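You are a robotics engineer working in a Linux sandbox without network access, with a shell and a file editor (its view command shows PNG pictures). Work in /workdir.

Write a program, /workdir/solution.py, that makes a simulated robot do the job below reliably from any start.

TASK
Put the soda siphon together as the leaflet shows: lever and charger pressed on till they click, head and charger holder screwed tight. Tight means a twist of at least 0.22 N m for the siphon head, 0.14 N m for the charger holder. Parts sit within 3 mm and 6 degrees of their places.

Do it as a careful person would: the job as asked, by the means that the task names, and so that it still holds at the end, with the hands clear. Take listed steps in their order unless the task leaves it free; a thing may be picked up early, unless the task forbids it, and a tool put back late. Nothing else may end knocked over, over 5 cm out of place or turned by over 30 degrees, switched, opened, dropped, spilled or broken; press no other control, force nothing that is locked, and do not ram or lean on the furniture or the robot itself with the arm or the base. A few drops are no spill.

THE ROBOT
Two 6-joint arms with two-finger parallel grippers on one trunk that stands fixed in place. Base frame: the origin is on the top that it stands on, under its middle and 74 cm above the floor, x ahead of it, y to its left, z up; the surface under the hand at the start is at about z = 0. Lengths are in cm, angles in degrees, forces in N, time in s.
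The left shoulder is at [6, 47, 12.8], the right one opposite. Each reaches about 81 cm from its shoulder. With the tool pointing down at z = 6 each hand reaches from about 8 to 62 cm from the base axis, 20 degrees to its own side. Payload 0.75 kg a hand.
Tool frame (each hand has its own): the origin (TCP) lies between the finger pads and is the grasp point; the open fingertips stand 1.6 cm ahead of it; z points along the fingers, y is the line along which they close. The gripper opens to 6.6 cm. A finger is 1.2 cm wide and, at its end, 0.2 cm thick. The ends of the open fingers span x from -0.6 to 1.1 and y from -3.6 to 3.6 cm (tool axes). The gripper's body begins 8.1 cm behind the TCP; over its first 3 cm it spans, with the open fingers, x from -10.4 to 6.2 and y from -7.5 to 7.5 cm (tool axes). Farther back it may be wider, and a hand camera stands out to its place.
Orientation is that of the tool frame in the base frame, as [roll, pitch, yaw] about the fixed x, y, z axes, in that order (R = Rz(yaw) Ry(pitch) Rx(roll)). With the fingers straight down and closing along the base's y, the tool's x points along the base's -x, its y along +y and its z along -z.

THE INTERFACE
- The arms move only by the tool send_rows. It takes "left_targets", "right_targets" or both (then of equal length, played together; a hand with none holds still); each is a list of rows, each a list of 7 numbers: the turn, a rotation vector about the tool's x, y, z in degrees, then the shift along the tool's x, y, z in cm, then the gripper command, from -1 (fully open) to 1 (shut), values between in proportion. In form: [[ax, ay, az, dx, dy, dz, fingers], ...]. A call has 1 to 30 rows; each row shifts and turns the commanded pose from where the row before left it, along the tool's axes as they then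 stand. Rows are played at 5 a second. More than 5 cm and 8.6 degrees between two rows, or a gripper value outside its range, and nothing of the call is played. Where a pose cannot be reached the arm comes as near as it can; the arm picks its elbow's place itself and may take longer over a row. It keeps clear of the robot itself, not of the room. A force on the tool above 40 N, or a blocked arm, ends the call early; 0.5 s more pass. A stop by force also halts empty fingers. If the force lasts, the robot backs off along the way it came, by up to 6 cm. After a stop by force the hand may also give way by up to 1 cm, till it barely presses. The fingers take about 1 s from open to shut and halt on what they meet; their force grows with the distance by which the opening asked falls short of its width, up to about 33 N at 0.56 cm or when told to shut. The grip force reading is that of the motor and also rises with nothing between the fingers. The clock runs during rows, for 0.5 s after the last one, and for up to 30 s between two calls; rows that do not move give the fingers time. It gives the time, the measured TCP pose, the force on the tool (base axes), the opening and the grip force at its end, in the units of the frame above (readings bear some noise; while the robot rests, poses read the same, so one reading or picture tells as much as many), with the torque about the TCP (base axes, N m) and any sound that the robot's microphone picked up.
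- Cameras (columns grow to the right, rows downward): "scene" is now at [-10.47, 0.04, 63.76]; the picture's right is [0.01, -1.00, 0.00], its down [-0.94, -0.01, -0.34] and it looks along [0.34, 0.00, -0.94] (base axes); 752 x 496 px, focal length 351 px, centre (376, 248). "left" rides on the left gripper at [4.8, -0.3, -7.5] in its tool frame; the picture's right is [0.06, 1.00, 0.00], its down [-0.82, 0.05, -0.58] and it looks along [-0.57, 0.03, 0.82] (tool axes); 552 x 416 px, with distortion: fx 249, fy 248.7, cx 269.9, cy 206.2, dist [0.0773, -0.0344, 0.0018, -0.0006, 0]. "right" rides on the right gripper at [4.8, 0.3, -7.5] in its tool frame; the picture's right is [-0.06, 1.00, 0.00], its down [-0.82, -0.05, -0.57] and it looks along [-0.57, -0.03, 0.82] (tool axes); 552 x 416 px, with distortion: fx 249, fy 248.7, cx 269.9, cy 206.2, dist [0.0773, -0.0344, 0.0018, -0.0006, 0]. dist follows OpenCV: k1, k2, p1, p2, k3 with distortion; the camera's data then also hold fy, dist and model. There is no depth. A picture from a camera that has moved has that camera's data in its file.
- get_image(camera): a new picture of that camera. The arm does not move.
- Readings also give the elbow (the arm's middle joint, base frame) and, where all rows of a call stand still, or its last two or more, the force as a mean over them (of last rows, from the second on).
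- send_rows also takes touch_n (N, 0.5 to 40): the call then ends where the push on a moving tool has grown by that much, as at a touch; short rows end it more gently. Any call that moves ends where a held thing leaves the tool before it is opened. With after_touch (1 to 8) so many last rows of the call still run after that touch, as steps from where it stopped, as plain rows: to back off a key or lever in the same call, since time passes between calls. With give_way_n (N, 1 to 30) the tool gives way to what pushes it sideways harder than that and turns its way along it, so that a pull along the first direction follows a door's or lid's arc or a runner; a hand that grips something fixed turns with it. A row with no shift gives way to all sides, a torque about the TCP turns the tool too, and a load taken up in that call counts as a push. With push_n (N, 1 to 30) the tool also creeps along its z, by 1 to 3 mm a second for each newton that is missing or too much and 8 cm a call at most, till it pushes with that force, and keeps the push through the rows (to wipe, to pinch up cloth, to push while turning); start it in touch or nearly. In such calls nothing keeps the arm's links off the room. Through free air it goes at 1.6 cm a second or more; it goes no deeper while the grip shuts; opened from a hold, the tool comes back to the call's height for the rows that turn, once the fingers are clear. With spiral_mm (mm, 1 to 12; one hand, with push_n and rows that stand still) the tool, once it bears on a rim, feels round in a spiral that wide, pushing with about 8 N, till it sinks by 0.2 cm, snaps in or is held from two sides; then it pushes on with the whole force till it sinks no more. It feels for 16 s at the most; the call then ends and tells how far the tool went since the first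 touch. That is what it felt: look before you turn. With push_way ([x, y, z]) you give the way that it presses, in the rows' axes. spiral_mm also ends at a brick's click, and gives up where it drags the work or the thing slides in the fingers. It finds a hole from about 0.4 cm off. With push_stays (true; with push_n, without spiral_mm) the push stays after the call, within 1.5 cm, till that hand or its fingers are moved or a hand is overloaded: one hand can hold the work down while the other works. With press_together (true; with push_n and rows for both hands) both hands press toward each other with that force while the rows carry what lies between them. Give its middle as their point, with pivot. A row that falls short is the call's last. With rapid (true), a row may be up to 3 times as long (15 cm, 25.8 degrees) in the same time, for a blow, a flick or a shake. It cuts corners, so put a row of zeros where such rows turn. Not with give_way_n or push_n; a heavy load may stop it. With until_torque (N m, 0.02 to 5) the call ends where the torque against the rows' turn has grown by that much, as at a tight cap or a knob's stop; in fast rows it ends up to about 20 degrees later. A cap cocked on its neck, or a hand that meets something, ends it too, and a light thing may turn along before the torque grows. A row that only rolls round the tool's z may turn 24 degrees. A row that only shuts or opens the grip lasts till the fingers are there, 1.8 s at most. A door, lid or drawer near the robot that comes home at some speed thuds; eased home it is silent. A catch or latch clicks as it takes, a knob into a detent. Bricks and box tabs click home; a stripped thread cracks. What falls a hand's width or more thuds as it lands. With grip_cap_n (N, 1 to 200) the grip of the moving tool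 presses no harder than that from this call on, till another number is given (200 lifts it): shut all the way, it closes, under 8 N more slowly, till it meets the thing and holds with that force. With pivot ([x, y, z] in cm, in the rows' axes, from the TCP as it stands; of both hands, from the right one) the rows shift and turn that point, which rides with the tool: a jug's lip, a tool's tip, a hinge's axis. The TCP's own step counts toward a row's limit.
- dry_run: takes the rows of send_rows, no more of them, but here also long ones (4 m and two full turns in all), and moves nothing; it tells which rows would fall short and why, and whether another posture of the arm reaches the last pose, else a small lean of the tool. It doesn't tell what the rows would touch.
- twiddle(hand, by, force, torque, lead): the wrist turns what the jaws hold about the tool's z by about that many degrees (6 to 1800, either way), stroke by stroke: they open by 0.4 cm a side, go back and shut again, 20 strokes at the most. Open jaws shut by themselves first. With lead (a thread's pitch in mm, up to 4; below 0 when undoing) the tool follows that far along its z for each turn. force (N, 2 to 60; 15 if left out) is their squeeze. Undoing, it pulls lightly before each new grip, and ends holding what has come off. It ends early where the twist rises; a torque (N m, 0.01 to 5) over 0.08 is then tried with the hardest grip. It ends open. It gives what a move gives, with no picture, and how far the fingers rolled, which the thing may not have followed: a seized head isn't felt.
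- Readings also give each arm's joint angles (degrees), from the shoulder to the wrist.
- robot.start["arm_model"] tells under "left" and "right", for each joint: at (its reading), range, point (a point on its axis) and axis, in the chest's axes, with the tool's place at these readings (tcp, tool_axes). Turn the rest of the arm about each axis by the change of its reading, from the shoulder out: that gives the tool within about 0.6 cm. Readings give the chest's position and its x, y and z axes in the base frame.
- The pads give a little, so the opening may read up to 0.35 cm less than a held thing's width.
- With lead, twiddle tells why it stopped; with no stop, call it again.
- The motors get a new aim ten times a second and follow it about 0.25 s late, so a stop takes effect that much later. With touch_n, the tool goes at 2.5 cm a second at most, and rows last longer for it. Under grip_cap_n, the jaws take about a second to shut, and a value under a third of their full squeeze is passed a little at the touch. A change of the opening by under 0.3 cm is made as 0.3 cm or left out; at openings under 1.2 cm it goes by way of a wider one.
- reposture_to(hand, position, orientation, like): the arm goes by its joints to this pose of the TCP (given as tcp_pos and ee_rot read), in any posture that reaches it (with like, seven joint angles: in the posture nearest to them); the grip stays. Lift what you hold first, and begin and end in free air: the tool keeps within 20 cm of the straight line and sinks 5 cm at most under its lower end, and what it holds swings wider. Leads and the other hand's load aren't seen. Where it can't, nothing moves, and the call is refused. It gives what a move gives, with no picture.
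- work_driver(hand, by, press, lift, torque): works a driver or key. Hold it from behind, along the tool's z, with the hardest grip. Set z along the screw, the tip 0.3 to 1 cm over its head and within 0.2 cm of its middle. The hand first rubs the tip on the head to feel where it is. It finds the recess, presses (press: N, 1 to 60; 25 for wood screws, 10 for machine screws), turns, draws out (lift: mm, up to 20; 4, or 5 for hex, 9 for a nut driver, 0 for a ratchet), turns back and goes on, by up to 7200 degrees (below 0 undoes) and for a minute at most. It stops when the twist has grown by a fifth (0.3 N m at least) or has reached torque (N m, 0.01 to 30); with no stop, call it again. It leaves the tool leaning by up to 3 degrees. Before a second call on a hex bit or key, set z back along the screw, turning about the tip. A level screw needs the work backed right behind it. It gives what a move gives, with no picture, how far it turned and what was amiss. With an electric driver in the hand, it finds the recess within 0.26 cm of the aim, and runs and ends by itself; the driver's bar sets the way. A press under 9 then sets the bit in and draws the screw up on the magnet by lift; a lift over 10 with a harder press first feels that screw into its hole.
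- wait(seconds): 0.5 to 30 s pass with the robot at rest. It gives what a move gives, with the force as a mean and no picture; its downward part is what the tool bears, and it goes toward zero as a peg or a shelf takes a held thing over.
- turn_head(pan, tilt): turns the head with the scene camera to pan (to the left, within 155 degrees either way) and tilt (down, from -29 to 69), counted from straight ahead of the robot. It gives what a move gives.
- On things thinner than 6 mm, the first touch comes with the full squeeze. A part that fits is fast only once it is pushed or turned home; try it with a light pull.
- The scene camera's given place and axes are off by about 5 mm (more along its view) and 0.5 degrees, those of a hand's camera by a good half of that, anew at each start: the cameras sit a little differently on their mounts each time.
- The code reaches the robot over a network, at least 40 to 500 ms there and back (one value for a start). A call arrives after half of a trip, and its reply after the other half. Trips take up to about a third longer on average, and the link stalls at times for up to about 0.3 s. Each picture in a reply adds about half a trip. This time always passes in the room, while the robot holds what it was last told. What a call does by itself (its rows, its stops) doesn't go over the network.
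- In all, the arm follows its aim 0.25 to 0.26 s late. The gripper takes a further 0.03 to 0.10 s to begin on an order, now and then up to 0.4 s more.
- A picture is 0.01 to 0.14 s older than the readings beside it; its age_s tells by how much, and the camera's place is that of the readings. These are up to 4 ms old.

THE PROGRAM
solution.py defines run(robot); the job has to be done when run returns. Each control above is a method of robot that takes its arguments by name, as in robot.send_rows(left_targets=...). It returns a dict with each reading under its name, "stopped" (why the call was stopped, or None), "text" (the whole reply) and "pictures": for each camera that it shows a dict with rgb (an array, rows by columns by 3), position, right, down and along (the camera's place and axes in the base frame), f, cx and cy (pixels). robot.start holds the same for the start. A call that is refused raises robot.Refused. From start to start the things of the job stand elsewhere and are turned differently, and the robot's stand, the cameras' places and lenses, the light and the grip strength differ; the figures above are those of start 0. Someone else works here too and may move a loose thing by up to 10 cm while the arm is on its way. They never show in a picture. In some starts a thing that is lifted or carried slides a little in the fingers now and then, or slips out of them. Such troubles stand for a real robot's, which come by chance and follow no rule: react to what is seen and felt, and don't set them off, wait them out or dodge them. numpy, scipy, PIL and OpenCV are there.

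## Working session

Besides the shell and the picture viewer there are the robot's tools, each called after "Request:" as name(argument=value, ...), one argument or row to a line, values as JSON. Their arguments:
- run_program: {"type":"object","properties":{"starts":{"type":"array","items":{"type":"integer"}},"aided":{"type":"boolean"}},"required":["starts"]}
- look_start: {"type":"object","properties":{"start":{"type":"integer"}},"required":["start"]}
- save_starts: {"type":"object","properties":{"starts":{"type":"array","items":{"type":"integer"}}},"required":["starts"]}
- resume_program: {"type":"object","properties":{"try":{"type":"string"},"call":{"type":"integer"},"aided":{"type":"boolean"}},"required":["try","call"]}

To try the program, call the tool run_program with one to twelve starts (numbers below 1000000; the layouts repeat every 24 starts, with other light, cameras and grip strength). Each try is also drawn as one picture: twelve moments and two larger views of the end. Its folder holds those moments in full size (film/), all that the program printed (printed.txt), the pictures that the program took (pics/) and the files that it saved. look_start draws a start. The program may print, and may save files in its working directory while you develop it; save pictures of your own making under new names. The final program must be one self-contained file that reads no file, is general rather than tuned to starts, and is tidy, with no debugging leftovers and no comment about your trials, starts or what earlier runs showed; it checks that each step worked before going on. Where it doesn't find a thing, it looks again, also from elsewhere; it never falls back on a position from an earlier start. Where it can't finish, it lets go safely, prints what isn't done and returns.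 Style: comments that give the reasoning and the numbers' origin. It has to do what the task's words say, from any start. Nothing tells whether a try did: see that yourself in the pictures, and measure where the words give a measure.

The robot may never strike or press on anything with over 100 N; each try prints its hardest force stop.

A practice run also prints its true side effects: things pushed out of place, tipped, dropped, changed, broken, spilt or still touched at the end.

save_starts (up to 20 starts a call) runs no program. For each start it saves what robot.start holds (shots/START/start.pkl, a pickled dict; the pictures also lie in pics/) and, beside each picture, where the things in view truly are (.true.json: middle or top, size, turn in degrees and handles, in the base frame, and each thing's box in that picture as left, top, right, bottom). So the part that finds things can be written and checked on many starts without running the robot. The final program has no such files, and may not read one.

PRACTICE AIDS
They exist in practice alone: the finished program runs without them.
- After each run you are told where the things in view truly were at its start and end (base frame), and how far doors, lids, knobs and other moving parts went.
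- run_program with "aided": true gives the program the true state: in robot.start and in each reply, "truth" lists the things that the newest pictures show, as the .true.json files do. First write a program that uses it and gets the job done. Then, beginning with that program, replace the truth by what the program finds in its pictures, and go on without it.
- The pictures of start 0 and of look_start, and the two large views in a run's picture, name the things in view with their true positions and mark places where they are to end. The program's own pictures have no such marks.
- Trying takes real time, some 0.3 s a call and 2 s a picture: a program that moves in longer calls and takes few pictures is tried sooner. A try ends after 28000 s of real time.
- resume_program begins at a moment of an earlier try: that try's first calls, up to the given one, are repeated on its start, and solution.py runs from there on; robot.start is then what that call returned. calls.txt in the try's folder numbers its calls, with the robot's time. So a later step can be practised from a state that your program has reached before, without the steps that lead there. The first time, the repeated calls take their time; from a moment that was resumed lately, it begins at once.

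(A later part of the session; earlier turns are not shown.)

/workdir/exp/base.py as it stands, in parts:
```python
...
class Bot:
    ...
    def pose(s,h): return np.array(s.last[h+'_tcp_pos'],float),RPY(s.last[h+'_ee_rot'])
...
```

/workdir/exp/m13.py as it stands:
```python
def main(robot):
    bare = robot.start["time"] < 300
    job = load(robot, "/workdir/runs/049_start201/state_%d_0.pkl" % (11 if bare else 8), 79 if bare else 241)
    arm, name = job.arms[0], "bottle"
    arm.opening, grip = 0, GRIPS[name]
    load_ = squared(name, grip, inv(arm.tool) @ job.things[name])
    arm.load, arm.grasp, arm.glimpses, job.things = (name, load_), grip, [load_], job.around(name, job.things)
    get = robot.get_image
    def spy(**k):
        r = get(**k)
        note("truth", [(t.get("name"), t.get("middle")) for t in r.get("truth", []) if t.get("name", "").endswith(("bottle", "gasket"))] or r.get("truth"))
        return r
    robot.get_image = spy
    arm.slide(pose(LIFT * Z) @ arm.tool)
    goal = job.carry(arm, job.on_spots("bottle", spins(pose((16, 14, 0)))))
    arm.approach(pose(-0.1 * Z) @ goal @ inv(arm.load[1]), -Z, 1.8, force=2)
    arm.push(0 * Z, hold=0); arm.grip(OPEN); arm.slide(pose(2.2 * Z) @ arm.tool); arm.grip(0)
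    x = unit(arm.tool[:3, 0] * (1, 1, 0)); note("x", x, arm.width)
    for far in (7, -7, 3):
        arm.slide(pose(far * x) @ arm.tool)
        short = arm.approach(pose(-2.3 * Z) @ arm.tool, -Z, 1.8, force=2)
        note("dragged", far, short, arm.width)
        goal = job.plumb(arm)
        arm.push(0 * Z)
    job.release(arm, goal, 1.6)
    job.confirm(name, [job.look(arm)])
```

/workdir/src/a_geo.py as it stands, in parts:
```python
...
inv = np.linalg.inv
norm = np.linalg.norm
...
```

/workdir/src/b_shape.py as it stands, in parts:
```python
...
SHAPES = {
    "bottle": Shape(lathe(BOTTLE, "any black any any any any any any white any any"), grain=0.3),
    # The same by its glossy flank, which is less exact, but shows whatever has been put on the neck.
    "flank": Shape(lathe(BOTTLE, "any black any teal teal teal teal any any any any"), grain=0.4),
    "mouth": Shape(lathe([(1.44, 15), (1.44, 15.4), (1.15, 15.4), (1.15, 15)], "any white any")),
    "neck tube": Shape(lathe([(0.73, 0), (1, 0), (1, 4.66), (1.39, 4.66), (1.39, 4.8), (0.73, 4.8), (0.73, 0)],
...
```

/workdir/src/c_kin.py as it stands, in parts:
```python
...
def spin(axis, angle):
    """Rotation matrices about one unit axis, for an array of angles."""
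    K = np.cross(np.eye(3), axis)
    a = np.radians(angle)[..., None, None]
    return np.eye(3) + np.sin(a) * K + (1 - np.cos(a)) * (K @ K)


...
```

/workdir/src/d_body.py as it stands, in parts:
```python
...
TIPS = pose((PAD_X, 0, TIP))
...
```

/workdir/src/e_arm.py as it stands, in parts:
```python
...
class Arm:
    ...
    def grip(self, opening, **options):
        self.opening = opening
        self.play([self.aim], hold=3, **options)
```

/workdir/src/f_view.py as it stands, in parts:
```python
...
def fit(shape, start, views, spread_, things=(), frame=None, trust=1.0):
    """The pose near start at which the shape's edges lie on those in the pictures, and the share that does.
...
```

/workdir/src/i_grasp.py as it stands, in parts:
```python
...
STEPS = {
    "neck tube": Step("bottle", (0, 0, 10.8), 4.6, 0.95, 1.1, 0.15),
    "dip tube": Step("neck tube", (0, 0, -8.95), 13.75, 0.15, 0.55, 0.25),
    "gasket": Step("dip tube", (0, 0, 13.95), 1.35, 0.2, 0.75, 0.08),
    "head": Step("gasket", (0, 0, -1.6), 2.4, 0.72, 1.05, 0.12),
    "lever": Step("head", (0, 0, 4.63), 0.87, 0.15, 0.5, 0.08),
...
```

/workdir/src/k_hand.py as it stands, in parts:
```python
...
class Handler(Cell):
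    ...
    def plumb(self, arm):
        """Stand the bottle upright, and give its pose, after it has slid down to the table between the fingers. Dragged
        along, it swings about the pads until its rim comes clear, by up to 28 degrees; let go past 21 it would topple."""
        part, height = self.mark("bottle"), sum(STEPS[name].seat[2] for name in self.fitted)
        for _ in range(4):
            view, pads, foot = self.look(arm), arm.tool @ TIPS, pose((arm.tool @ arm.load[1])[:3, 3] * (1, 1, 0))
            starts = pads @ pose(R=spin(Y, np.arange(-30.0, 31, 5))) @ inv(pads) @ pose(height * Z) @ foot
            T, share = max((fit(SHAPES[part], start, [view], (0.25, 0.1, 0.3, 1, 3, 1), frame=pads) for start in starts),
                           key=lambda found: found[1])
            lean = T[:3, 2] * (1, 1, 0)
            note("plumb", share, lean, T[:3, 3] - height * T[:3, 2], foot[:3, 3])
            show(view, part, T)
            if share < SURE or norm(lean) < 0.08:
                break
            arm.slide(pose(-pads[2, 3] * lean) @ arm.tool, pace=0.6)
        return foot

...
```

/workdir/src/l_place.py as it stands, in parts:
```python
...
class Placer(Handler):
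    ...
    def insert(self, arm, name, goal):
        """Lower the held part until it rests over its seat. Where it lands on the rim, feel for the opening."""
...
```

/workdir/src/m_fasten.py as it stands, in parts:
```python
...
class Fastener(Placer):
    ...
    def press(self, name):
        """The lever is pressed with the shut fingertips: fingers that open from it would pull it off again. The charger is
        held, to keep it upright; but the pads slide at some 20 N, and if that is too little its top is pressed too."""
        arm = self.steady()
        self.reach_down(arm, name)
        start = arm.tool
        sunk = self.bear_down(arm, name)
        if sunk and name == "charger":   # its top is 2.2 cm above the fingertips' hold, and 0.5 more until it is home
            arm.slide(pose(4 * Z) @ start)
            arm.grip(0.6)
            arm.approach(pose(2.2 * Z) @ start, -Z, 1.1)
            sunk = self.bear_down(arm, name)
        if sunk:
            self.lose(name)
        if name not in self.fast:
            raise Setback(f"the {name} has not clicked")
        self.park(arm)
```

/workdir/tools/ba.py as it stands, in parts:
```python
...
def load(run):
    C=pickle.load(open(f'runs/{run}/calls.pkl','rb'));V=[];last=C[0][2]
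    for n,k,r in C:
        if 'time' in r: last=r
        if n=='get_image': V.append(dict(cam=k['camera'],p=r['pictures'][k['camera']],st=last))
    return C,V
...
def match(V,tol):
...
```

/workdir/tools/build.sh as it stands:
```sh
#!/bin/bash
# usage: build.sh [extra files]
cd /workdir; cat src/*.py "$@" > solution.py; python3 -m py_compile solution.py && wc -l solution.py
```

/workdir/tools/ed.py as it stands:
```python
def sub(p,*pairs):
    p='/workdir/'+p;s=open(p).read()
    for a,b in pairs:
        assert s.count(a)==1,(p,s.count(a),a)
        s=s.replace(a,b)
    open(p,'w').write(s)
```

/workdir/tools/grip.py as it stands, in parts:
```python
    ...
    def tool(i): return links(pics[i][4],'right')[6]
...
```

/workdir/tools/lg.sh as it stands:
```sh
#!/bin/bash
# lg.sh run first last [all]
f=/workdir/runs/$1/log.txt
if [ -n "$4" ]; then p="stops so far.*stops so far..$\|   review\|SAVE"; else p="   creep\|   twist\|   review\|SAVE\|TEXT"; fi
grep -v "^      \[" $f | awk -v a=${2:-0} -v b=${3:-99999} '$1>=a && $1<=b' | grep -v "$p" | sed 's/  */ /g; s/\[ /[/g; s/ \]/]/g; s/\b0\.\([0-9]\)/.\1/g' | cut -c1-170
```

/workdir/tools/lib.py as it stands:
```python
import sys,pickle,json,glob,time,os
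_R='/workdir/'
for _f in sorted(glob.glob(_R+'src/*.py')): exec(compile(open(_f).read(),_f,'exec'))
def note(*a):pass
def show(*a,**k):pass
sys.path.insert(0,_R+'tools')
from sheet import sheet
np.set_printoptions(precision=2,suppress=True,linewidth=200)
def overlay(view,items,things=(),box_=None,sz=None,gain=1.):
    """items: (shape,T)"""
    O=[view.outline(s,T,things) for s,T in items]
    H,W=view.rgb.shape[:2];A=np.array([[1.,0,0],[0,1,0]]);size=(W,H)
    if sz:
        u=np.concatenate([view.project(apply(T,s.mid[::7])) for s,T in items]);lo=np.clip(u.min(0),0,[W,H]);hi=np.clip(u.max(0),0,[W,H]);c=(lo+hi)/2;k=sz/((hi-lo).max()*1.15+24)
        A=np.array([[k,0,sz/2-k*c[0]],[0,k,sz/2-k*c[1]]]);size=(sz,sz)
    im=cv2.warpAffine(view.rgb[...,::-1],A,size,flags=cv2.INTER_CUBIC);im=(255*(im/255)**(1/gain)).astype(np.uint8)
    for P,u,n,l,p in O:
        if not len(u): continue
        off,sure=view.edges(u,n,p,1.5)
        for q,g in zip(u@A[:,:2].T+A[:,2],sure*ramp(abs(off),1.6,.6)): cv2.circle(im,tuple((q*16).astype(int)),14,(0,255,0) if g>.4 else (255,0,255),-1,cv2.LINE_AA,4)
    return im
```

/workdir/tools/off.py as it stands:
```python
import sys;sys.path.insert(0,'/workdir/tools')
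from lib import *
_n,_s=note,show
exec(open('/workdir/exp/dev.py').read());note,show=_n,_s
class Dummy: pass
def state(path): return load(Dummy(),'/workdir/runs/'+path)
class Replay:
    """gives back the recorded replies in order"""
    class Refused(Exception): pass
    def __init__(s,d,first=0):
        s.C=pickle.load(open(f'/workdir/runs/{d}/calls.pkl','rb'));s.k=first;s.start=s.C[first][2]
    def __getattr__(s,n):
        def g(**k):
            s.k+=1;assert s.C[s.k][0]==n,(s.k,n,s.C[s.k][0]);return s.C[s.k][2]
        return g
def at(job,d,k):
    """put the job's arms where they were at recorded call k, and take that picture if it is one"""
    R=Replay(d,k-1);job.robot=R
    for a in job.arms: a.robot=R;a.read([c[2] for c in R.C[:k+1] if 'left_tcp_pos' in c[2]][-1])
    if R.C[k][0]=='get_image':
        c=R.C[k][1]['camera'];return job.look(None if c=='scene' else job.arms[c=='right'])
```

```bash
cd /workdir; export OMP_NUM_THREADS=1 OPENBLAS_NUM_THREADS=1; cat > tools/t_plumb.py <<'EOF'
import sys;sys.path.insert(0,'/workdir/tools')
from off import *
import time
d='056_start201';job=state('054_start201/state_carried.pkl');arm=job.arms[0]
truth=dict(zip((258,260,265,267,269,274,276,278,280),(.52,.03,-.57,-.23,.03,.24,-.2,.03,-.02)))
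height=sum(STEPS[n].seat[2] for n in job.fitted)
for k,t in truth.items():
    view=at(job,d,k-241); pads=arm.tool@TIPS; foot=pose((arm.tool @ arm.load[1])[:3, 3] * (1, 1, 0))
    starts = pads @ pose(R=spin(Y, np.arange(-40.0, 41, 5))) @ inv(pads) @ foot
    out=[]
    for sp in ((0.5,0.1,0.4,1,3,1),(0.4,0.1,0.3,1,5,1)):
        G=[fit(SHAPES['gasket'],s@pose(height*Z),[view],sp,frame=pads) for s in starts]
        g=max(G,key=lambda f:f[1]); g2=fit(SHAPES['gasket'],g[0],[view],(0.1,0.05,0.1,1,6,1),frame=pose(g[0][:3,3],pads[:3,:3]))
        out+=['%.2f(%.2f) %.2f(%.2f)'%(g[0][1,2],g[1],g2[0][1,2],g2[1])]
    L=inv(pads)@g2[0]; cross=L[:3,3]-L[:3,2]*L[2,3]/L[2,2]
    print(k,t,out,'axis at tips',cross, arm.width)
EOF
python3 tools/t_plumb.py
```

```text
258 0.52 ['0.48(0.69) 0.48(0.70)', '0.50(0.69) 0.48(0.70)'] axis at tips [0.79 0.08 0.  ] 5.63
260 0.03 ['-0.02(0.54) -0.01(0.52)', '-0.00(0.52) -0.00(0.51)'] axis at tips [ 0.81 -0.07  0.  ] 5.53
265 -0.57 ['-0.55(0.51) -0.59(0.48)', '-0.56(0.50) -0.59(0.48)'] axis at tips [0.48 0.02 0.  ] 5.49
267 -0.23 ['-0.18(0.55) -0.31(0.46)', '-0.17(0.52) -0.30(0.42)'] axis at tips [ 0.71 -0.03 -0.  ] 5.46
269 0.03 ['0.05(0.64) 0.05(0.63)', '0.05(0.62) 0.05(0.62)'] axis at tips [ 0.24 -0.03  0.  ] 5.28
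274 0.24 ['0.27(0.69) 0.24(0.63)', '0.31(0.48) 0.24(0.60)'] axis at tips [ 0.49 -0.05  0.  ] 5.21
276 -0.2 ['-0.26(0.53) -0.26(0.52)', '-0.25(0.50) -0.32(0.39)'] axis at tips [-0.4  -0.06  0.  ] 5.14
278 0.03 ['0.06(0.68) 0.05(0.71)', '0.07(0.66) 0.06(0.71)'] axis at tips [0.16 0.09 0.  ] 5.0
280 -0.02 ['0.01(0.54) -0.01(0.62)', '0.00(0.57) 0.00(0.58)'] axis at tips [0.23 0.03 0.  ] 5.0
```

```bash
cd /workdir; python3 - <<'EOF'
import sys; sys.path.insert(0,'/workdir/tools')
from ed import sub
sub('src/k_hand.py',
('np.arange(-30.0, 31, 5)','np.arange(-40.0, 41, 5)'),('(0.25, 0.1, 0.3, 1, 3, 1), frame=pads','(0.5, 0.1, 0.4, 1, 3, 1), frame=pads'),
('by up to 28 degrees; let go past 21 it would topple','by up to 35 degrees; let go past 21 it would topple'))
sub('exp/m13.py',('(t.get("name"), t.get("middle"))','(t.get("centre"), t.get("tilt"))'),('pose(2.2 * Z) @ arm.tool); arm.grip(0)','pose(2.0 * Z) @ arm.tool); arm.grip(0)'),("(7, -7, 3)","(-7, 7, -3)"))
EOF
tools/build.sh exp/dev.py exp/m13.py
```

```text
2427 solution.py
```

Request:
resume_program(
  try="049_start201",
  call=79,
  aided=true,
)

```text
start 201: the program ran to its end; ended at 247 s after 31 calls; force stops 0; side effects: siphon bottle is still touched; picture: runs/057_start201/film.png
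truly, at the start (base frame, cm): soda siphon bottle middle [19.2, 24.2, 7.7], turned 2.0 degrees; neck tube middle [-13.3, -20.4, 2.4], turned 72.0 degrees; dip tube middle [-0.2, -21.1, 8.2], turned 88.0 degrees; gasket middle [8.4, -22.1, 0.4], turned -16.0 degrees; siphon head middle [8.3, 23.3, 2.8], turned 58.0 degrees; siphon lever middle [-2.6, 31.2, 0.9], turned -48.0 degrees; soda charger middle [1.7, 11.4, 0.9], turned 127.0 degrees; charger holder middle [11.4, -0.5, 1.4], turned 75.0 degrees
truly, at the end (base frame, cm): soda siphon bottle middle [13.7, 22.7, 7.7], turned -13.0 degrees; neck tube middle [-13.3, -20.4, 2.4], turned 72.0 degrees; dip tube middle [-0.2, -21.1, 8.2], turned 88.0 degrees; gasket middle [8.4, -22.1, 0.4], turned -16.0 degrees; siphon head middle [8.2, 23.5, 2.8], turned 59.0 degrees; siphon lever middle [-2.6, 31.2, 0.9], turned -48.0 degrees; soda charger middle [1.7, 11.4, 0.9], turned 127.0 degrees; charger holder middle [11.4, -0.5, 1.4], turned 75.0 degrees; leaflet middle [-18.4, 7.4, 13.3], turned 88.0 degrees; drying block middle [-0.2, -21.1, 1.5], turned 88.0 degrees
~~~~~~~~~~~^^^^^^^^^^^^^^^^^^^^^
  File "solution.py", line 641, in follow
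    self.play(aims, **options)
    ~~~~~~~~~^^^^^^^^^^^^^^^^^
  File "solution.py", line 625, in play
    raise Setback(f"the {self.hand} arm was stopped: {reply['stopped']}")
<run_path>.Setback: the left arm was stopped: stopped in row 5 (left hand): the held thing left the tool; the commanded pose is now the measured one
```

```bash
cd /workdir; tools/lg.sh 057_start201 | cut -c1-220
```

```text
 80 lane 12
 94 x [-.25 .97 -0.] 6.16
 97 dragged -7 2.18 6.16
 98 truth [([17.4, 9.0, 8.1], 34), ([8.4, -22.1, .4], 0)]
 98 plumb .49 [.07 -.22 0.] [17.39 9.62 -.18] [18.28 6.68 0.]
100 truth [([16.8, 10.6, 8.3], 23), ([8.4, -22.1, .4], 0)]
100 plumb .36 [.07 -.24 0.] [16.79 12.02 .61] [17.64 8.71 0.]
102 truth [([16.2, 12.5, 8.1], 8), ([8.4, -22.1, .4], 0)]
102 plumb .51 [.08 -.34 0.] [15.76 16.07 -.31] [16.82 11.45 0.]
104 truth [([15.5, 16.0, 7.9], 2), ([8.4, -22.1, .4], 0)]
104 plumb .54 [.01 -.04 0.] [15.54 16.15 .2] [15.95 15.28 0.]
107 dragged 7 2.41 6.16
108 truth [([13.7, 22.3, 7.8], 3), ([8.4, -22.1, .4], 0)]
108 plumb .52 [.01 -.04 0.] [13.85 22.51 .16] [14.23 21.48 0.]
110 Traceback (most recent call last):
```

```bash
cd /workdir; cat > /tmp/snaps.py <<'EOF'
import glob,re,numpy as np
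for kind in ('charger',):
    rows=[]
    for f in sorted(glob.glob('runs/04[1-9]*/log.txt'))+sorted(glob.glob('runs/05*/log.txt')):
        cur=None;res=[]
        for l in open(f):
            if 'STEP' in l:
                if cur is not None: res.append(cur)
                cur={'p':[],'g':0,'s':''} if 'press '+kind in l else None
            elif cur is not None:
                m=re.match(r'\s*\d+\s+push (\d+) (\S+) \[(.*?)\] \[(.*?)\]',l)
                if m and (not cur['p'] or int(m[1])>cur['p'][-1][0]) and not cur['s']: cur['p'].append((int(m[1]),float(m[2]),np.array(m[4].split(),float),'snap' in l))
                elif m: cur['s']='!'
                m=re.match(r'\s*\d+ short \S+ \[(.*?)\]',l)
                if m: cur['0']=np.array(m[1].split(),float)
                if 'SETBACK' in l: cur['s']='!'
        if cur is not None: res.append(cur)
        for c in res:
            if len(c['p'])>1:
                d=[np.linalg.norm((p[2]-c['0'])[:2]) for p in c['p']]
                rows.append((max(p[1] for p in c['p']),f"{f.split('start')[1].split('/')[0]}{c['s']} F{max(p[1] for p in c['p']):.0f} d0 {d[0]:.2f} d {d[-2]:.2f} sink {c['0'][2]-c['p'][-2][2][2]:.2f}/{c['0'][2]-c['p'][-1][2][2]:.2f}"))
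    print(' | '.join(r[1] for r in sorted(rows)))
EOF
python3 /tmp/snaps.py
```

```text
157 F13 d0 0.09 d 0.10 sink 0.10/0.47 | 23 F13 d0 0.02 d 0.12 sink 0.48/0.58 | 207 F13 d0 0.01 d 0.03 sink 0.05/0.22 | 61 F13 d0 0.01 d 0.05 sink 0.23/0.40 | 129 F14 d0 0.02 d 0.02 sink 0.24/0.46 | 155 F15 d0 0.03 d 0.06 sink 0.42/0.56 | 200 F15 d0 0.03 d 0.03 sink 0.14/0.49 | 136 F16 d0 0.02 d 0.03 sink 0.10/0.46 | 17 F16 d0 0.01 d 0.05 sink 0.31/0.59 | 207 F16 d0 0.05 d 0.06 sink 0.07/0.27 | 206 F16 d0 0.06 d 0.10 sink 0.40/0.57 | 128 F16 d0 0.01 d 0.01 sink 0.13/0.52 | 162 F18 d0 0.02 d 0.06 sink 0.21/0.48 | 137 F18 d0 0.07 d 0.38 sink 0.43/0.62 | 120 F18 d0 0.02 d 0.06 sink 0.24/0.53 | 139 F18 d0 0.03 d 0.02 sink 0.12/0.49 | 127 F19 d0 0.05 d 0.11 sink 0.33/0.59 | 140 F19 d0 0.03 d 0.02 sink 0.17/0.50 | 207! F19 d0 0.03 d 0.38 sink 0.99/1.40 | 141 F20 d0 0.07 d 0.04 sink 0.60/0.75 | 207! F20 d0 0.02 d 0.28 sink 0.90/1.38 | 123 F20 d0 0.03 d 0.08 sink 0.32/0.58 | 125 F20 d0 0.10 d 0.13 sink 0.13/0.48 | 122 F20 d0 0.04 d 0.11 sink 0.35/0.50 | 202 F21 d0 0.06 d 0.06 sink 0.37/0.53 | 134 F21 d0 0.05 d 0.07 sink 0.29/0.48 | 203 F21 d0 0.05 d 0.04 sink 0.40/0.58 | 133 F21 d0 0.04 d 0.09 sink 0.28/0.55 | 161 F21 d0 0.03 d 0.26 sink 0.48/0.63 | 45 F22 d0 0.11 d 0.11 sink 0.39/0.63 | 42 F22 d0 0.04 d 0.13 sink 0.43/0.80 | 204 F22 d0 0.04 d 0.09 sink 0.43/0.61 | 142 F22 d0 0.09 d 0.14 sink 0.30/0.64 | 132 F22 d0 0.02 d 0.06 sink 0.31/0.75 | 19 F23 d0 0.02 d 0.03 sink 0.43/0.61 | 124 F23 d0 0.02 d 0.08 sink 0.42/0.71 | 131 F23 d0 0.04 d 0.04 sink 0.55/0.94 | 20 F23 d0 0.03 d 0.07 sink 0.19/0.50 | 16 F24 d0 0.02 d 0.02 sink 0.38/0.74 | 205 F24 d0 0.03 d 0.09 sink 0.55/1.45 | 205 F24 d0 0.00 d 0.18 sink 1.12/2.41 | 205 F24 d0 0.08 d 0.06 sink 0.22/0.65 | 205! F24 d0 0.04 d 0.13 sink 0.51/1.30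 | 205! F24 d0 0.05 d 0.30 sink 1.16/1.73 | 205! F24 d0 0.06 d 0.15 sink 0.83/1.54 | 205! F24 d0 0.07 d 0.33 sink 1.11/1.61 | 121 F24 d0 0.04 d 0.09 sink 0.41/0.81 | 126 F24 d0 0.07 d 0.23 sink 0.73/1.11 | 205! F24 d0 0.04 d 0.29 sink 1.25/1.82 | 59 F24 d0 0.05 d 0.14 sink 0.57/1.00 | 22 F24 d0 0.02 d 0.02 sink 0.40/0.61
```

```bash
cd /workdir; python3 - <<'EOF'
import sys; sys.path.insert(0,'/workdir/tools')
from ed import sub
sub('src/k_hand.py',('''        for _ in range(4):
            view, pads''','''        for _ in range(5):
            view, pads'''))
sub('src/m_fasten.py',
('''        """The lever is pressed with the shut fingertips: fingers that open from it would pull it off again. The charger is
        held, to keep it upright; but the pads slide at some 20 N, and if that is too little its top is pressed too."""''',
'''        """The lever is pressed with the shut fingertips: fingers that open from it would pull it off again. The charger is
        held, since it jams if it leans. The pads slide at some 20 N; if a new grip does not help, its top is pressed."""'''),
('''        if sunk and name == "charger":   # its top is 2.2 cm above the fingertips' hold, and 0.5 more until it is home
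''','''        if sunk and name == "charger" and self.attempts > 1:   # its top is 2.2 cm above that hold when it is home
'''))
EOF
cat src/a_geo.py; sed -n 1,94p src/b_shape.py; cat src/c_kin.py src/d_body.py
```

```text
import copy
import re
from collections import namedtuple

import cv2
import numpy as np
from scipy.sparse.csgraph import dijkstra
from scipy.spatial import ConvexHull
from scipy.spatial.transform import Rotation

# ---------------------------------------------------------------- geometry
# Lengths are in cm and angles in degrees; a pose is a 4 x 4 matrix.

X, Y, Z = np.eye(3)
SIDE = {"left": 1, "right": -1}
OTHER = {"left": "right", "right": "left"}
inv = np.linalg.inv
norm = np.linalg.norm


def unit(v):
    return v / (norm(v, axis=-1, keepdims=True) + 1e-12)


def rot(vector):
    return Rotation.from_rotvec(np.radians(vector)).as_matrix()


def rotvec(R):
    return np.degrees(Rotation.from_matrix(R).as_rotvec())


def pose(p=(0, 0, 0), R=np.eye(3)):
    p, R = np.asarray(p, float), np.asarray(R, float)
    T = np.zeros(np.broadcast_shapes(p.shape[:-1], R.shape[:-2]) + (4, 4))
    T[..., :3, :3], T[..., :3, 3], T[..., 3, 3] = R, p, 1
    return T


def turn(vector):
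    return pose(R=rot(vector))


def apply(T, points):
    return points @ np.swapaxes(T[..., :3, :3], -1, -2) + (T[:3, 3] if T.ndim == 2 else T[..., None, :3, 3])


def nudge(T, step):
    """T shifted by step[:3] and turned about its own origin by step[3:], both in the outer axes."""
    return pose(T[:3, 3] + step[:3], rot(step[3:]) @ T[:3, :3])


def gap(A, B):
    """The step that nudges A onto B."""
    return np.r_[B[:3, 3] - A[:3, 3], rotvec(B[:3, :3] @ A[:3, :3].T)]


def wrap(angle):
    return (angle + 180) % 360 - 180


def heading(v):
    return np.degrees(np.arctan2(v[..., 1], v[..., 0]))


def angle_between(a, b):
    return np.degrees(np.arccos(np.clip((unit(a) * unit(b)).sum(-1), -1, 1)))


# ---------------------------------------------------------------- shapes

class Shape:
    """A surface made of skins, each a stack of rings with one paint for every band between two rings."""

    def __init__(self, *skins, grain=0.25):
        quads, paints, edges = [], [], []
        for rings, paint in skins:
            after = np.roll(rings, -1, axis=1)
            bands, sides = len(rings) - 1, rings.shape[1]
            face = len(paints) + np.arange(bands * sides).reshape(bands, sides)
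            quads += list(np.stack([rings[:-1], after[:-1], after[1:], rings[1:]], 2).reshape(-1, 4, 3))
            paints += list(np.repeat(paint.split() * (bands if " " not in paint else 1), sides))
            edges += zip(rings[1:-1].reshape(-1, 3), after[1:-1].reshape(-1, 3), face[1:].ravel(), face[:-1].ravel())
            edges += zip(rings[:-1].reshape(-1, 3), rings[1:].reshape(-1, 3),
                         np.roll(face, 1, axis=1).ravel(), face.ravel())
        self.quads, self.paint = np.array(quads), np.array(paints)
        self.normals = unit(np.cross(self.quads[:, 2] - self.quads[:, 0], self.quads[:, 3] - self.quads[:, 1]))
        # Every edge is cut into short pieces; each knows the faces to its left and to its right.
        a, b, left, right = map(np.array, zip(*edges))
        count = np.maximum(1, np.round(norm(b - a, axis=1) / grain)).astype(int)
        which = np.repeat(np.arange(len(a)), count)
        along = np.concatenate([(np.arange(n) + 0.5) / n for n in count])[:, None]
        self.mid = a[which] + along * (b - a)[which]
        self.run = ((b - a) / count[:, None])[which]
        self.left, self.right = left[which], right[which]
        crease = (self.normals[self.left] * self.normals[self.right]).sum(1) < 0.8
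        self.border = crease | (self.paint[self.left] != self.paint[self.right])
        corners = self.quads.reshape(-1, 3)
        self.centre = (corners.min(0) + corners.max(0)) / 2
        self.radius = norm(corners - self.centre, axis=1).max()

    def facing(self, eye):
        return ((eye - self.quads[:, 0]) * self.normals).sum(1) > 0

    def hides(self, eye, points, slack=0.12):
        """Which points lie behind this shape as seen from eye (all in the shape's own frame)."""
        front = self.facing(eye)
        quads, rays = self.quads[front] - eye, points - eye
        inside = np.ones((len(rays), len(quads)), bool)
        for k in range(4):
            inside &= rays @ np.cross(quads[:, k], quads[:, (k + 1) % 4]).T <= 1e-9
        i, j = np.nonzero(inside)
        normals = self.normals[front][j]
        share = (quads[j, 0] * normals).sum(1) / np.minimum((rays[i] * normals).sum(1), -1e-9)
        hidden = np.zeros(len(rays), bool)
        hidden[i[(share > 0) & ((1 - share) * norm(rays[i], axis=1) > slack)]] = True
        return hidden

    def outline(self, eye, up):
        """The visible edge pieces: place, run, outward direction, paint inside and paint outside ("" if unknown).
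        Chrome is white where it mirrors the room above; where it mirrors the table, it may look like anything."""
        front, rays = self.facing(eye), unit(self.quads[:, 0] - eye)
        mirrored = rays @ up - 2 * (rays * self.normals).sum(1) * (self.normals @ up)
        paint = np.where(self.paint == "chrome", np.where(mirrored > 0.25, "white", "any"), self.paint)
        a, b = front[self.left], front[self.right]
        pick = np.nonzero((a != b) | (a & b & self.border & (paint[self.left] != paint[self.right])))[0]
        mid, a, b = self.mid[pick], a[pick], b[pick]
        run = self.run[pick] * np.where(a, 1, -1)[:, None]
        out = unit(np.cross(run, eye - mid))
        inner = paint[np.where(a, self.left[pick], self.right[pick])]
        outer = np.where(a & b, paint[self.right[pick]], "")
        seen = ~self.hides(eye, mid + 0.02 * out * (outer == "")[:, None])
        return mid[seen], run[seen], out[seen], inner[seen], outer[seen]


def lathe(profile, paint, at=(0, 0, 0), sides=32):
    """A skin of revolution; the profile (radius, height) runs from the bottom outward, up, and inward."""
    r, z = np.array(profile, float).T[:, :, None]
    a = np.arange(sides) * 2 * np.pi / sides
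    r = r * (1 + 0.33 * (np.pi / sides) ** 2)  # the polygon's mean radius is the circle's
    return np.stack([r * np.cos(a), r * np.sin(a), z + 0 * a], -1) + at, paint


def sweep(path, section, paint):
    """A skin with closed ends along a path in the y-z plane; section holds (along x, across) for its corners."""
    path = np.array(path, float)
    ways = unit(np.diff(path, axis=0))
    across = np.cross(unit(np.r_[ways[:1], ways[:-1] + ways[1:], ways[-1:]]), X)
    section = np.array(section, float)
    rings = path[:, None] + section[:, :1] * X + section[:, 1:] * across[:, None]
    return np.r_[rings[:1] * 0 + path[0], rings, rings[:1] * 0 + path[-1]], paint


def oblong(a, b):
    return np.array([(1, -1), (1, 1), (-1, 1), (-1, -1)]) * (a / 2, b / 2)


def box(size, foot, paint):
    return sweep([foot, np.add(foot, size[2] * Z)], oblong(*size[:2]), paint)




# ---------------------------------------------------------------- kinematics
# The chain and the joints' ranges are those of robot.start["arm_model"], without its dummy third joint.

LOW = np.array([-175, -104, 2, -175, -105, -175.0])
HIGH = np.array([175, 70, 178, 175, 126, 175.0])
AXES = np.array([-Z, Y, Y, -Z, Y, -Z])                 # of the left arm; the right one mirrors those along z
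LINKS = np.array([(0, 0, 0), (6, 0, 30), (0, 0, 30), (0, 0, 0), (0, 0, 0), (0, 0, 20.0)])
MASSES = ((1, 0.79, (2, 0, 20.6)), (2, 0.32, (0, 0, 10.6)), (2, 0.41, (0, 0, 25.1)),
          (4, 0.12, (0, 0, 4.7)), (5, 0.55, (-0.8, 0, 10.5)))  # link, kg, place: typical of an arm of this size
DOWN = np.diag([-1.0, 1, -1])


def shoulder(hand):
    return np.array([6, 47 * SIDE[hand], 12.8])


def joint_axes(hand):
    return AXES * (1, 1, SIDE[hand])


def spin(axis, angle):
    """Rotation matrices about one unit axis, for an array of angles."""
    K = np.cross(np.eye(3), axis)
    a = np.radians(angle)[..., None, None]
    return np.eye(3) + np.sin(a) * K + (1 - np.cos(a)) * (K @ K)


def chain(q, hand):
    """Poses of the six links, each at its joint, and of the tool, for joint angles q (..., 6)."""
    R, p, out = np.eye(3), shoulder(hand), []
    for k, axis in enumerate(joint_axes(hand)):
        R = R @ spin(axis, q[..., k])
        out.append(pose(p, R))
        p = p + R @ LINKS[k]
    return np.stack(out + [pose(p, R)], -3)


def forward(q, hand):
    return chain(q, hand)[..., 6, :, :]


def lever_arms(q, hand):
    """The joints' axes, and the places of the links, in the base frame."""
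    links = chain(q, hand)
    return np.einsum("...kij,kj->...ki", links[..., :6, :3, :3], joint_axes(hand)), links


def jacobian(q, hand):
    """Shift (cm) and turn (degrees) of the tool for one degree of each joint."""
    axes, links = lever_arms(q, hand)
    return np.c_[np.radians(np.cross(axes, links[6, :3, 3] - links[:6, :3, 3])), axes].T


def gravity(q, hand):
    """The torque (N m) that the arm's own weight puts on each joint."""
    axes, links = lever_arms(q, hand)
    torque = np.zeros(q.shape)
    for k, mass, place in MASSES:
        arm = (links[..., k, :3, :] @ np.r_[place, 1])[..., None, :] - links[..., :k + 1, :3, 3]
        torque[..., :k + 1] += (axes[..., :k + 1, :] * np.cross(arm, -0.0981 * mass * Z)).sum(-1)
    return torque


def backward(T, hand, bend):
    """Joint angles for tool poses T, elbow up; bend (+1 or -1) is the sign of the wrist's pitch. NaN: too far."""
    s, R = SIDE[hand], T[..., :3, :3]
    wrist = T[..., :3, 3] - LINKS[5, 2] * R[..., 2] - shoulder(hand)
    upper, fore, kink = norm(LINKS[1]), LINKS[2, 2], np.arctan2(LINKS[1, 0], LINKS[1, 2])
    cos = ((wrist ** 2).sum(-1) - upper ** 2 - fore ** 2) / (2 * upper * fore)
    fold = np.arccos(np.where(abs(cos) < 1, cos, np.nan))
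    lean = (np.arctan2(norm(wrist[..., :2], axis=-1), wrist[..., 2])
            - np.arctan2(fore * np.sin(fold), upper + fore * np.cos(fold)))
    q2, q3 = np.degrees(lean - kink), np.degrees(fold + kink)
    W = np.swapaxes(spin(Z, heading(wrist)) @ spin(Y, q2 + q3), -1, -2) @ R
    q4 = np.degrees(np.arctan2(bend * W[..., 1, 2], bend * W[..., 0, 2]))
    q5 = bend * np.degrees(np.arccos(np.clip(W[..., 2, 2], -1, 1)))
    q6 = np.degrees(np.arctan2(bend * W[..., 2, 1], -bend * W[..., 2, 0]))
    return np.stack([-s * heading(wrist), q2, q3, -s * q4, q5, -s * q6], -1)


def refine(q, T, hand):
    """Joint angles near q (read to 0.1 degree) that agree with the finer reading T of the tool's pose."""
    weight = np.r_[[100] * 3, [20] * 3]
    A = np.r_[weight[:, None] * jacobian(q, hand), 25 * np.eye(6)]
    return q + np.linalg.lstsq(A, np.r_[weight * gap(forward(q, hand), T), np.zeros(6)], rcond=None)[0]


def aimed(azimuth, tilt, roll=0):
    """Tool axes: straight down, then tilted toward the azimuth with the camera underneath, then rolled."""
    azimuth, tilt, roll = np.broadcast_arrays(azimuth, tilt, roll)
    return spin(Z, azimuth) @ spin(Y, -tilt) @ DOWN @ spin(Z, roll)


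# ---------------------------------------------------------------- room
# The arms are sets of balls (x, y, z, radius); everything else is boxes and cylinders.

def balls(a, b, count):
    return np.linspace(a, b, count)


def solid(low, high, round_=False, frame=np.eye(4)):
    low, high = np.array(low, float), np.array(high, float)
    return frame @ pose((low + high) / 2), (high - low) / 2, round_


def post(radius, z0, z1, x=0.0, y=0.0, frame=np.eye(4)):
    return solid((x - radius, y - radius, z0), (x + radius, y + radius, z1), True, frame)


# The robot's fixed parts, from pictures: the camera mast, and each arm's plate, column and rear box.
STAND = [post(5, -1, 4.6), post(3.9, 4, 11), post(1.9, 0, 60, frame=pose(10 * Z, rot(-17.3 * Y)))]
for y in (47, -47):
    STAND += [post(10.4, -1, 1.1, 6, y), post(7, 0, 9, 6, y), post(5.5, 8, 15.5, 6, y),
              solid((-14, y - 5.5, -1), (0, y + 5.5, 6.5))]

# The controller stalls an arm that, by its readings, would enter this larger shell by 0 to 1 cm (mapped with dry runs).
SHELL = STAND[:3]
for y in (47, -47):
    SHELL += [post(11.3, -1, 9, 6, y), post(5.5, 8, 17.3, 6, y), solid((-15.4, y - 6.3, -1), (0, y + 6.3, 9.6))]

SOLIDS = {
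    "bottle": [post(3.15, 0, 13.2), post(1.45, 13, 15.4)],
    "neck tube": [post(1.4, 0, 4.8)],
    "dip tube": [post(0.5, 0, 15.3), post(1.4, 13.7, 14)],
    "gasket": [post(1.35, 0, 0.8)],
    "head": [post(2.05, 0, 4.6), post(0.55, 4, 5.5), post(1.15, 2.6, 4.7, SOCKET), solid((-0.55, -6, 1), (0.55, -2, 4))],
    "lever": [solid((-0.8, -0.8, 0), (0.8, 5.3, 1.7))],
    "charger": [post(0.9, 0, 6.5)],
    "holder": [post(1.35, 0, 7)],
    "block": [solid((-9.5, -3.5, 0), (9.5, 3.5, 3))],
    # The board with all that stands under it, and whatever it may hide from the camera behind it.
    "leaflet": [solid((-21.3, 0, -20), (21.3, 30.7, 0.4), frame=turn(60 * X)), solid((-34, 18, 0), (34, 50, 27))],
    # What screwing needs round the bottle's axis: room for the fingers and the spout, and for the hand's body.
    "work": [post(6.4, 14, 21), post(14, 24, 60)],
}

OPEN = 6.6              # the widest opening
PAD_X, TIP = 0.3, 1.6   # the fingers' centre line, and their tips, in the tool's frame
TIPS = pose((PAD_X, 0, TIP))
HAND = np.r_[balls((-0.4, -6.3, -9.2, 2.1), (-0.4, 6.3, -9.2, 2.1), 7),      # rail
             balls((1.1, -6.3, -9.2, 2.1), (1.1, 6.3, -9.2, 2.1), 7),
             balls((3.4, 0, -8.8, 1.0), (5.1, 0, -8.4, 1.7), 2),             # hand camera
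             balls((-1.6, 0, -12, 3.6), (-9.4, 0, -12, 3.7), 4),             # motor and bracket
             balls((0, 0, -15.5, 4.2), (0, 0, -20, 4.2), 3)]                 # wrist
FOREARM = balls((0, 0, 0, 3.8), (0, 0, 25, 3.8), 8)
UPPER_ARM = balls((0, 0, 7, 3.6), (0, 0, 30, 3.6), 7)


def finger_section(z):
    """Half the width, and the thickness, of the wedge-shaped finger at this z of the tool's frame."""
    back = np.minimum(TIP - z, 7.6)
    return 0.52 + 0.27 * back, 0.2 + 0.36 * back


def finger_balls(opening):
    z = np.array([1.5, 1.1, 0.5, -0.3, -1.3, -2.6, -4.1, -5.8, -7.2])
    half, thick = finger_section(z)
    return np.concatenate([np.c_[PAD_X + edge * (half - thick / 2), side * (min(opening, OPEN) + thick) / 2, z, 0.56 * thick]
                           for side in (1, -1) for edge in (1, -1)])


def finger_shape(opening, side, spare):
    """One finger as the hand camera sees it, made larger by spare on all sides."""
    rings = []
    for z in (-8, -8, -5, TIP + spare, TIP + spare):
        half, thick = finger_section(z - (z < 0))
        rings.append(np.c_[oblong(2 * (half + spare), thick + 2 * spare) + (PAD_X, side * (opening + thick) / 2),
                           [z] * 4])
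    rings[0], rings[-1] = rings[0] * 0 + rings[0].mean(0), rings[-1] * 0 + rings[-1].mean(0)
    return np.array(rings), "black"


def placed(name, T):
    return [(T @ frame, half, round_) for frame, half, round_ in SOLIDS[name]]


def distance(solids, points):
    """Signed distance from each point to the nearest solid."""
    flat = points.reshape(-1, 3).astype(np.float32)
    best = np.full(len(flat), 99.0, np.float32)
    for frame, half, round_ in solids:
        frame, half = frame.astype(np.float32), half.astype(np.float32)
        x, y, z = abs(frame[:3, :3].T @ (flat - frame[:3, 3]).T)
        x, y = (np.hypot(x, y) - half[0], np.float32(-99)) if round_ else (x - half[0], y - half[1])
        z = z - half[2]
        outside = np.sqrt(np.maximum(x, 0) ** 2 + np.maximum(y, 0) ** 2 + np.maximum(z, 0) ** 2)
        best = np.minimum(best, outside + np.minimum(np.maximum(np.maximum(x, y), z), 0))
    return best.reshape(points.shape[:-1])


def blocked(solids, spheres, eye, points):
    """Which points are hidden from eye by these solids and balls."""
    rays = points - eye
    hidden = np.zeros(len(rays), bool)
    for frame, half, round_ in solids:
        half = half * ((0.85, 0.85, 1) if round_ else 1)
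        start, way = (eye - frame[:3, 3]) @ frame[:3, :3], rays @ frame[:3, :3] + 1e-9
        a, b = (-half - start) / way, (half - start) / way
        enter, leave = np.minimum(a, b).max(1), np.maximum(a, b).min(1)
        hidden |= (enter < leave) & (leave > 0) & (enter < 1)
    centres, length = spheres[:, :3] - eye, norm(rays, axis=1)[:, None]
    along = (rays / length) @ centres.T
    inside = (centres ** 2).sum(1) - along ** 2 < spheres[:, 3] ** 2
    return hidden | (inside & (along > 0) & (along < length - spheres[:, 3])).any(1)


def spread(points, count):
    """So many of the points, as far from each other as can be."""
    chosen, far = [], norm(points - points.mean(0), axis=1)
    for _ in range(count):
        chosen.append(points[far.argmax()])
        far = np.minimum(far if len(chosen) > 1 else np.inf, norm(points - chosen[-1], axis=1))
    return np.array(chosen)


HULL = {name: spread(shape.mid, 70 if name == "bottle" else 24) for name, shape in SHAPES.items()}
```

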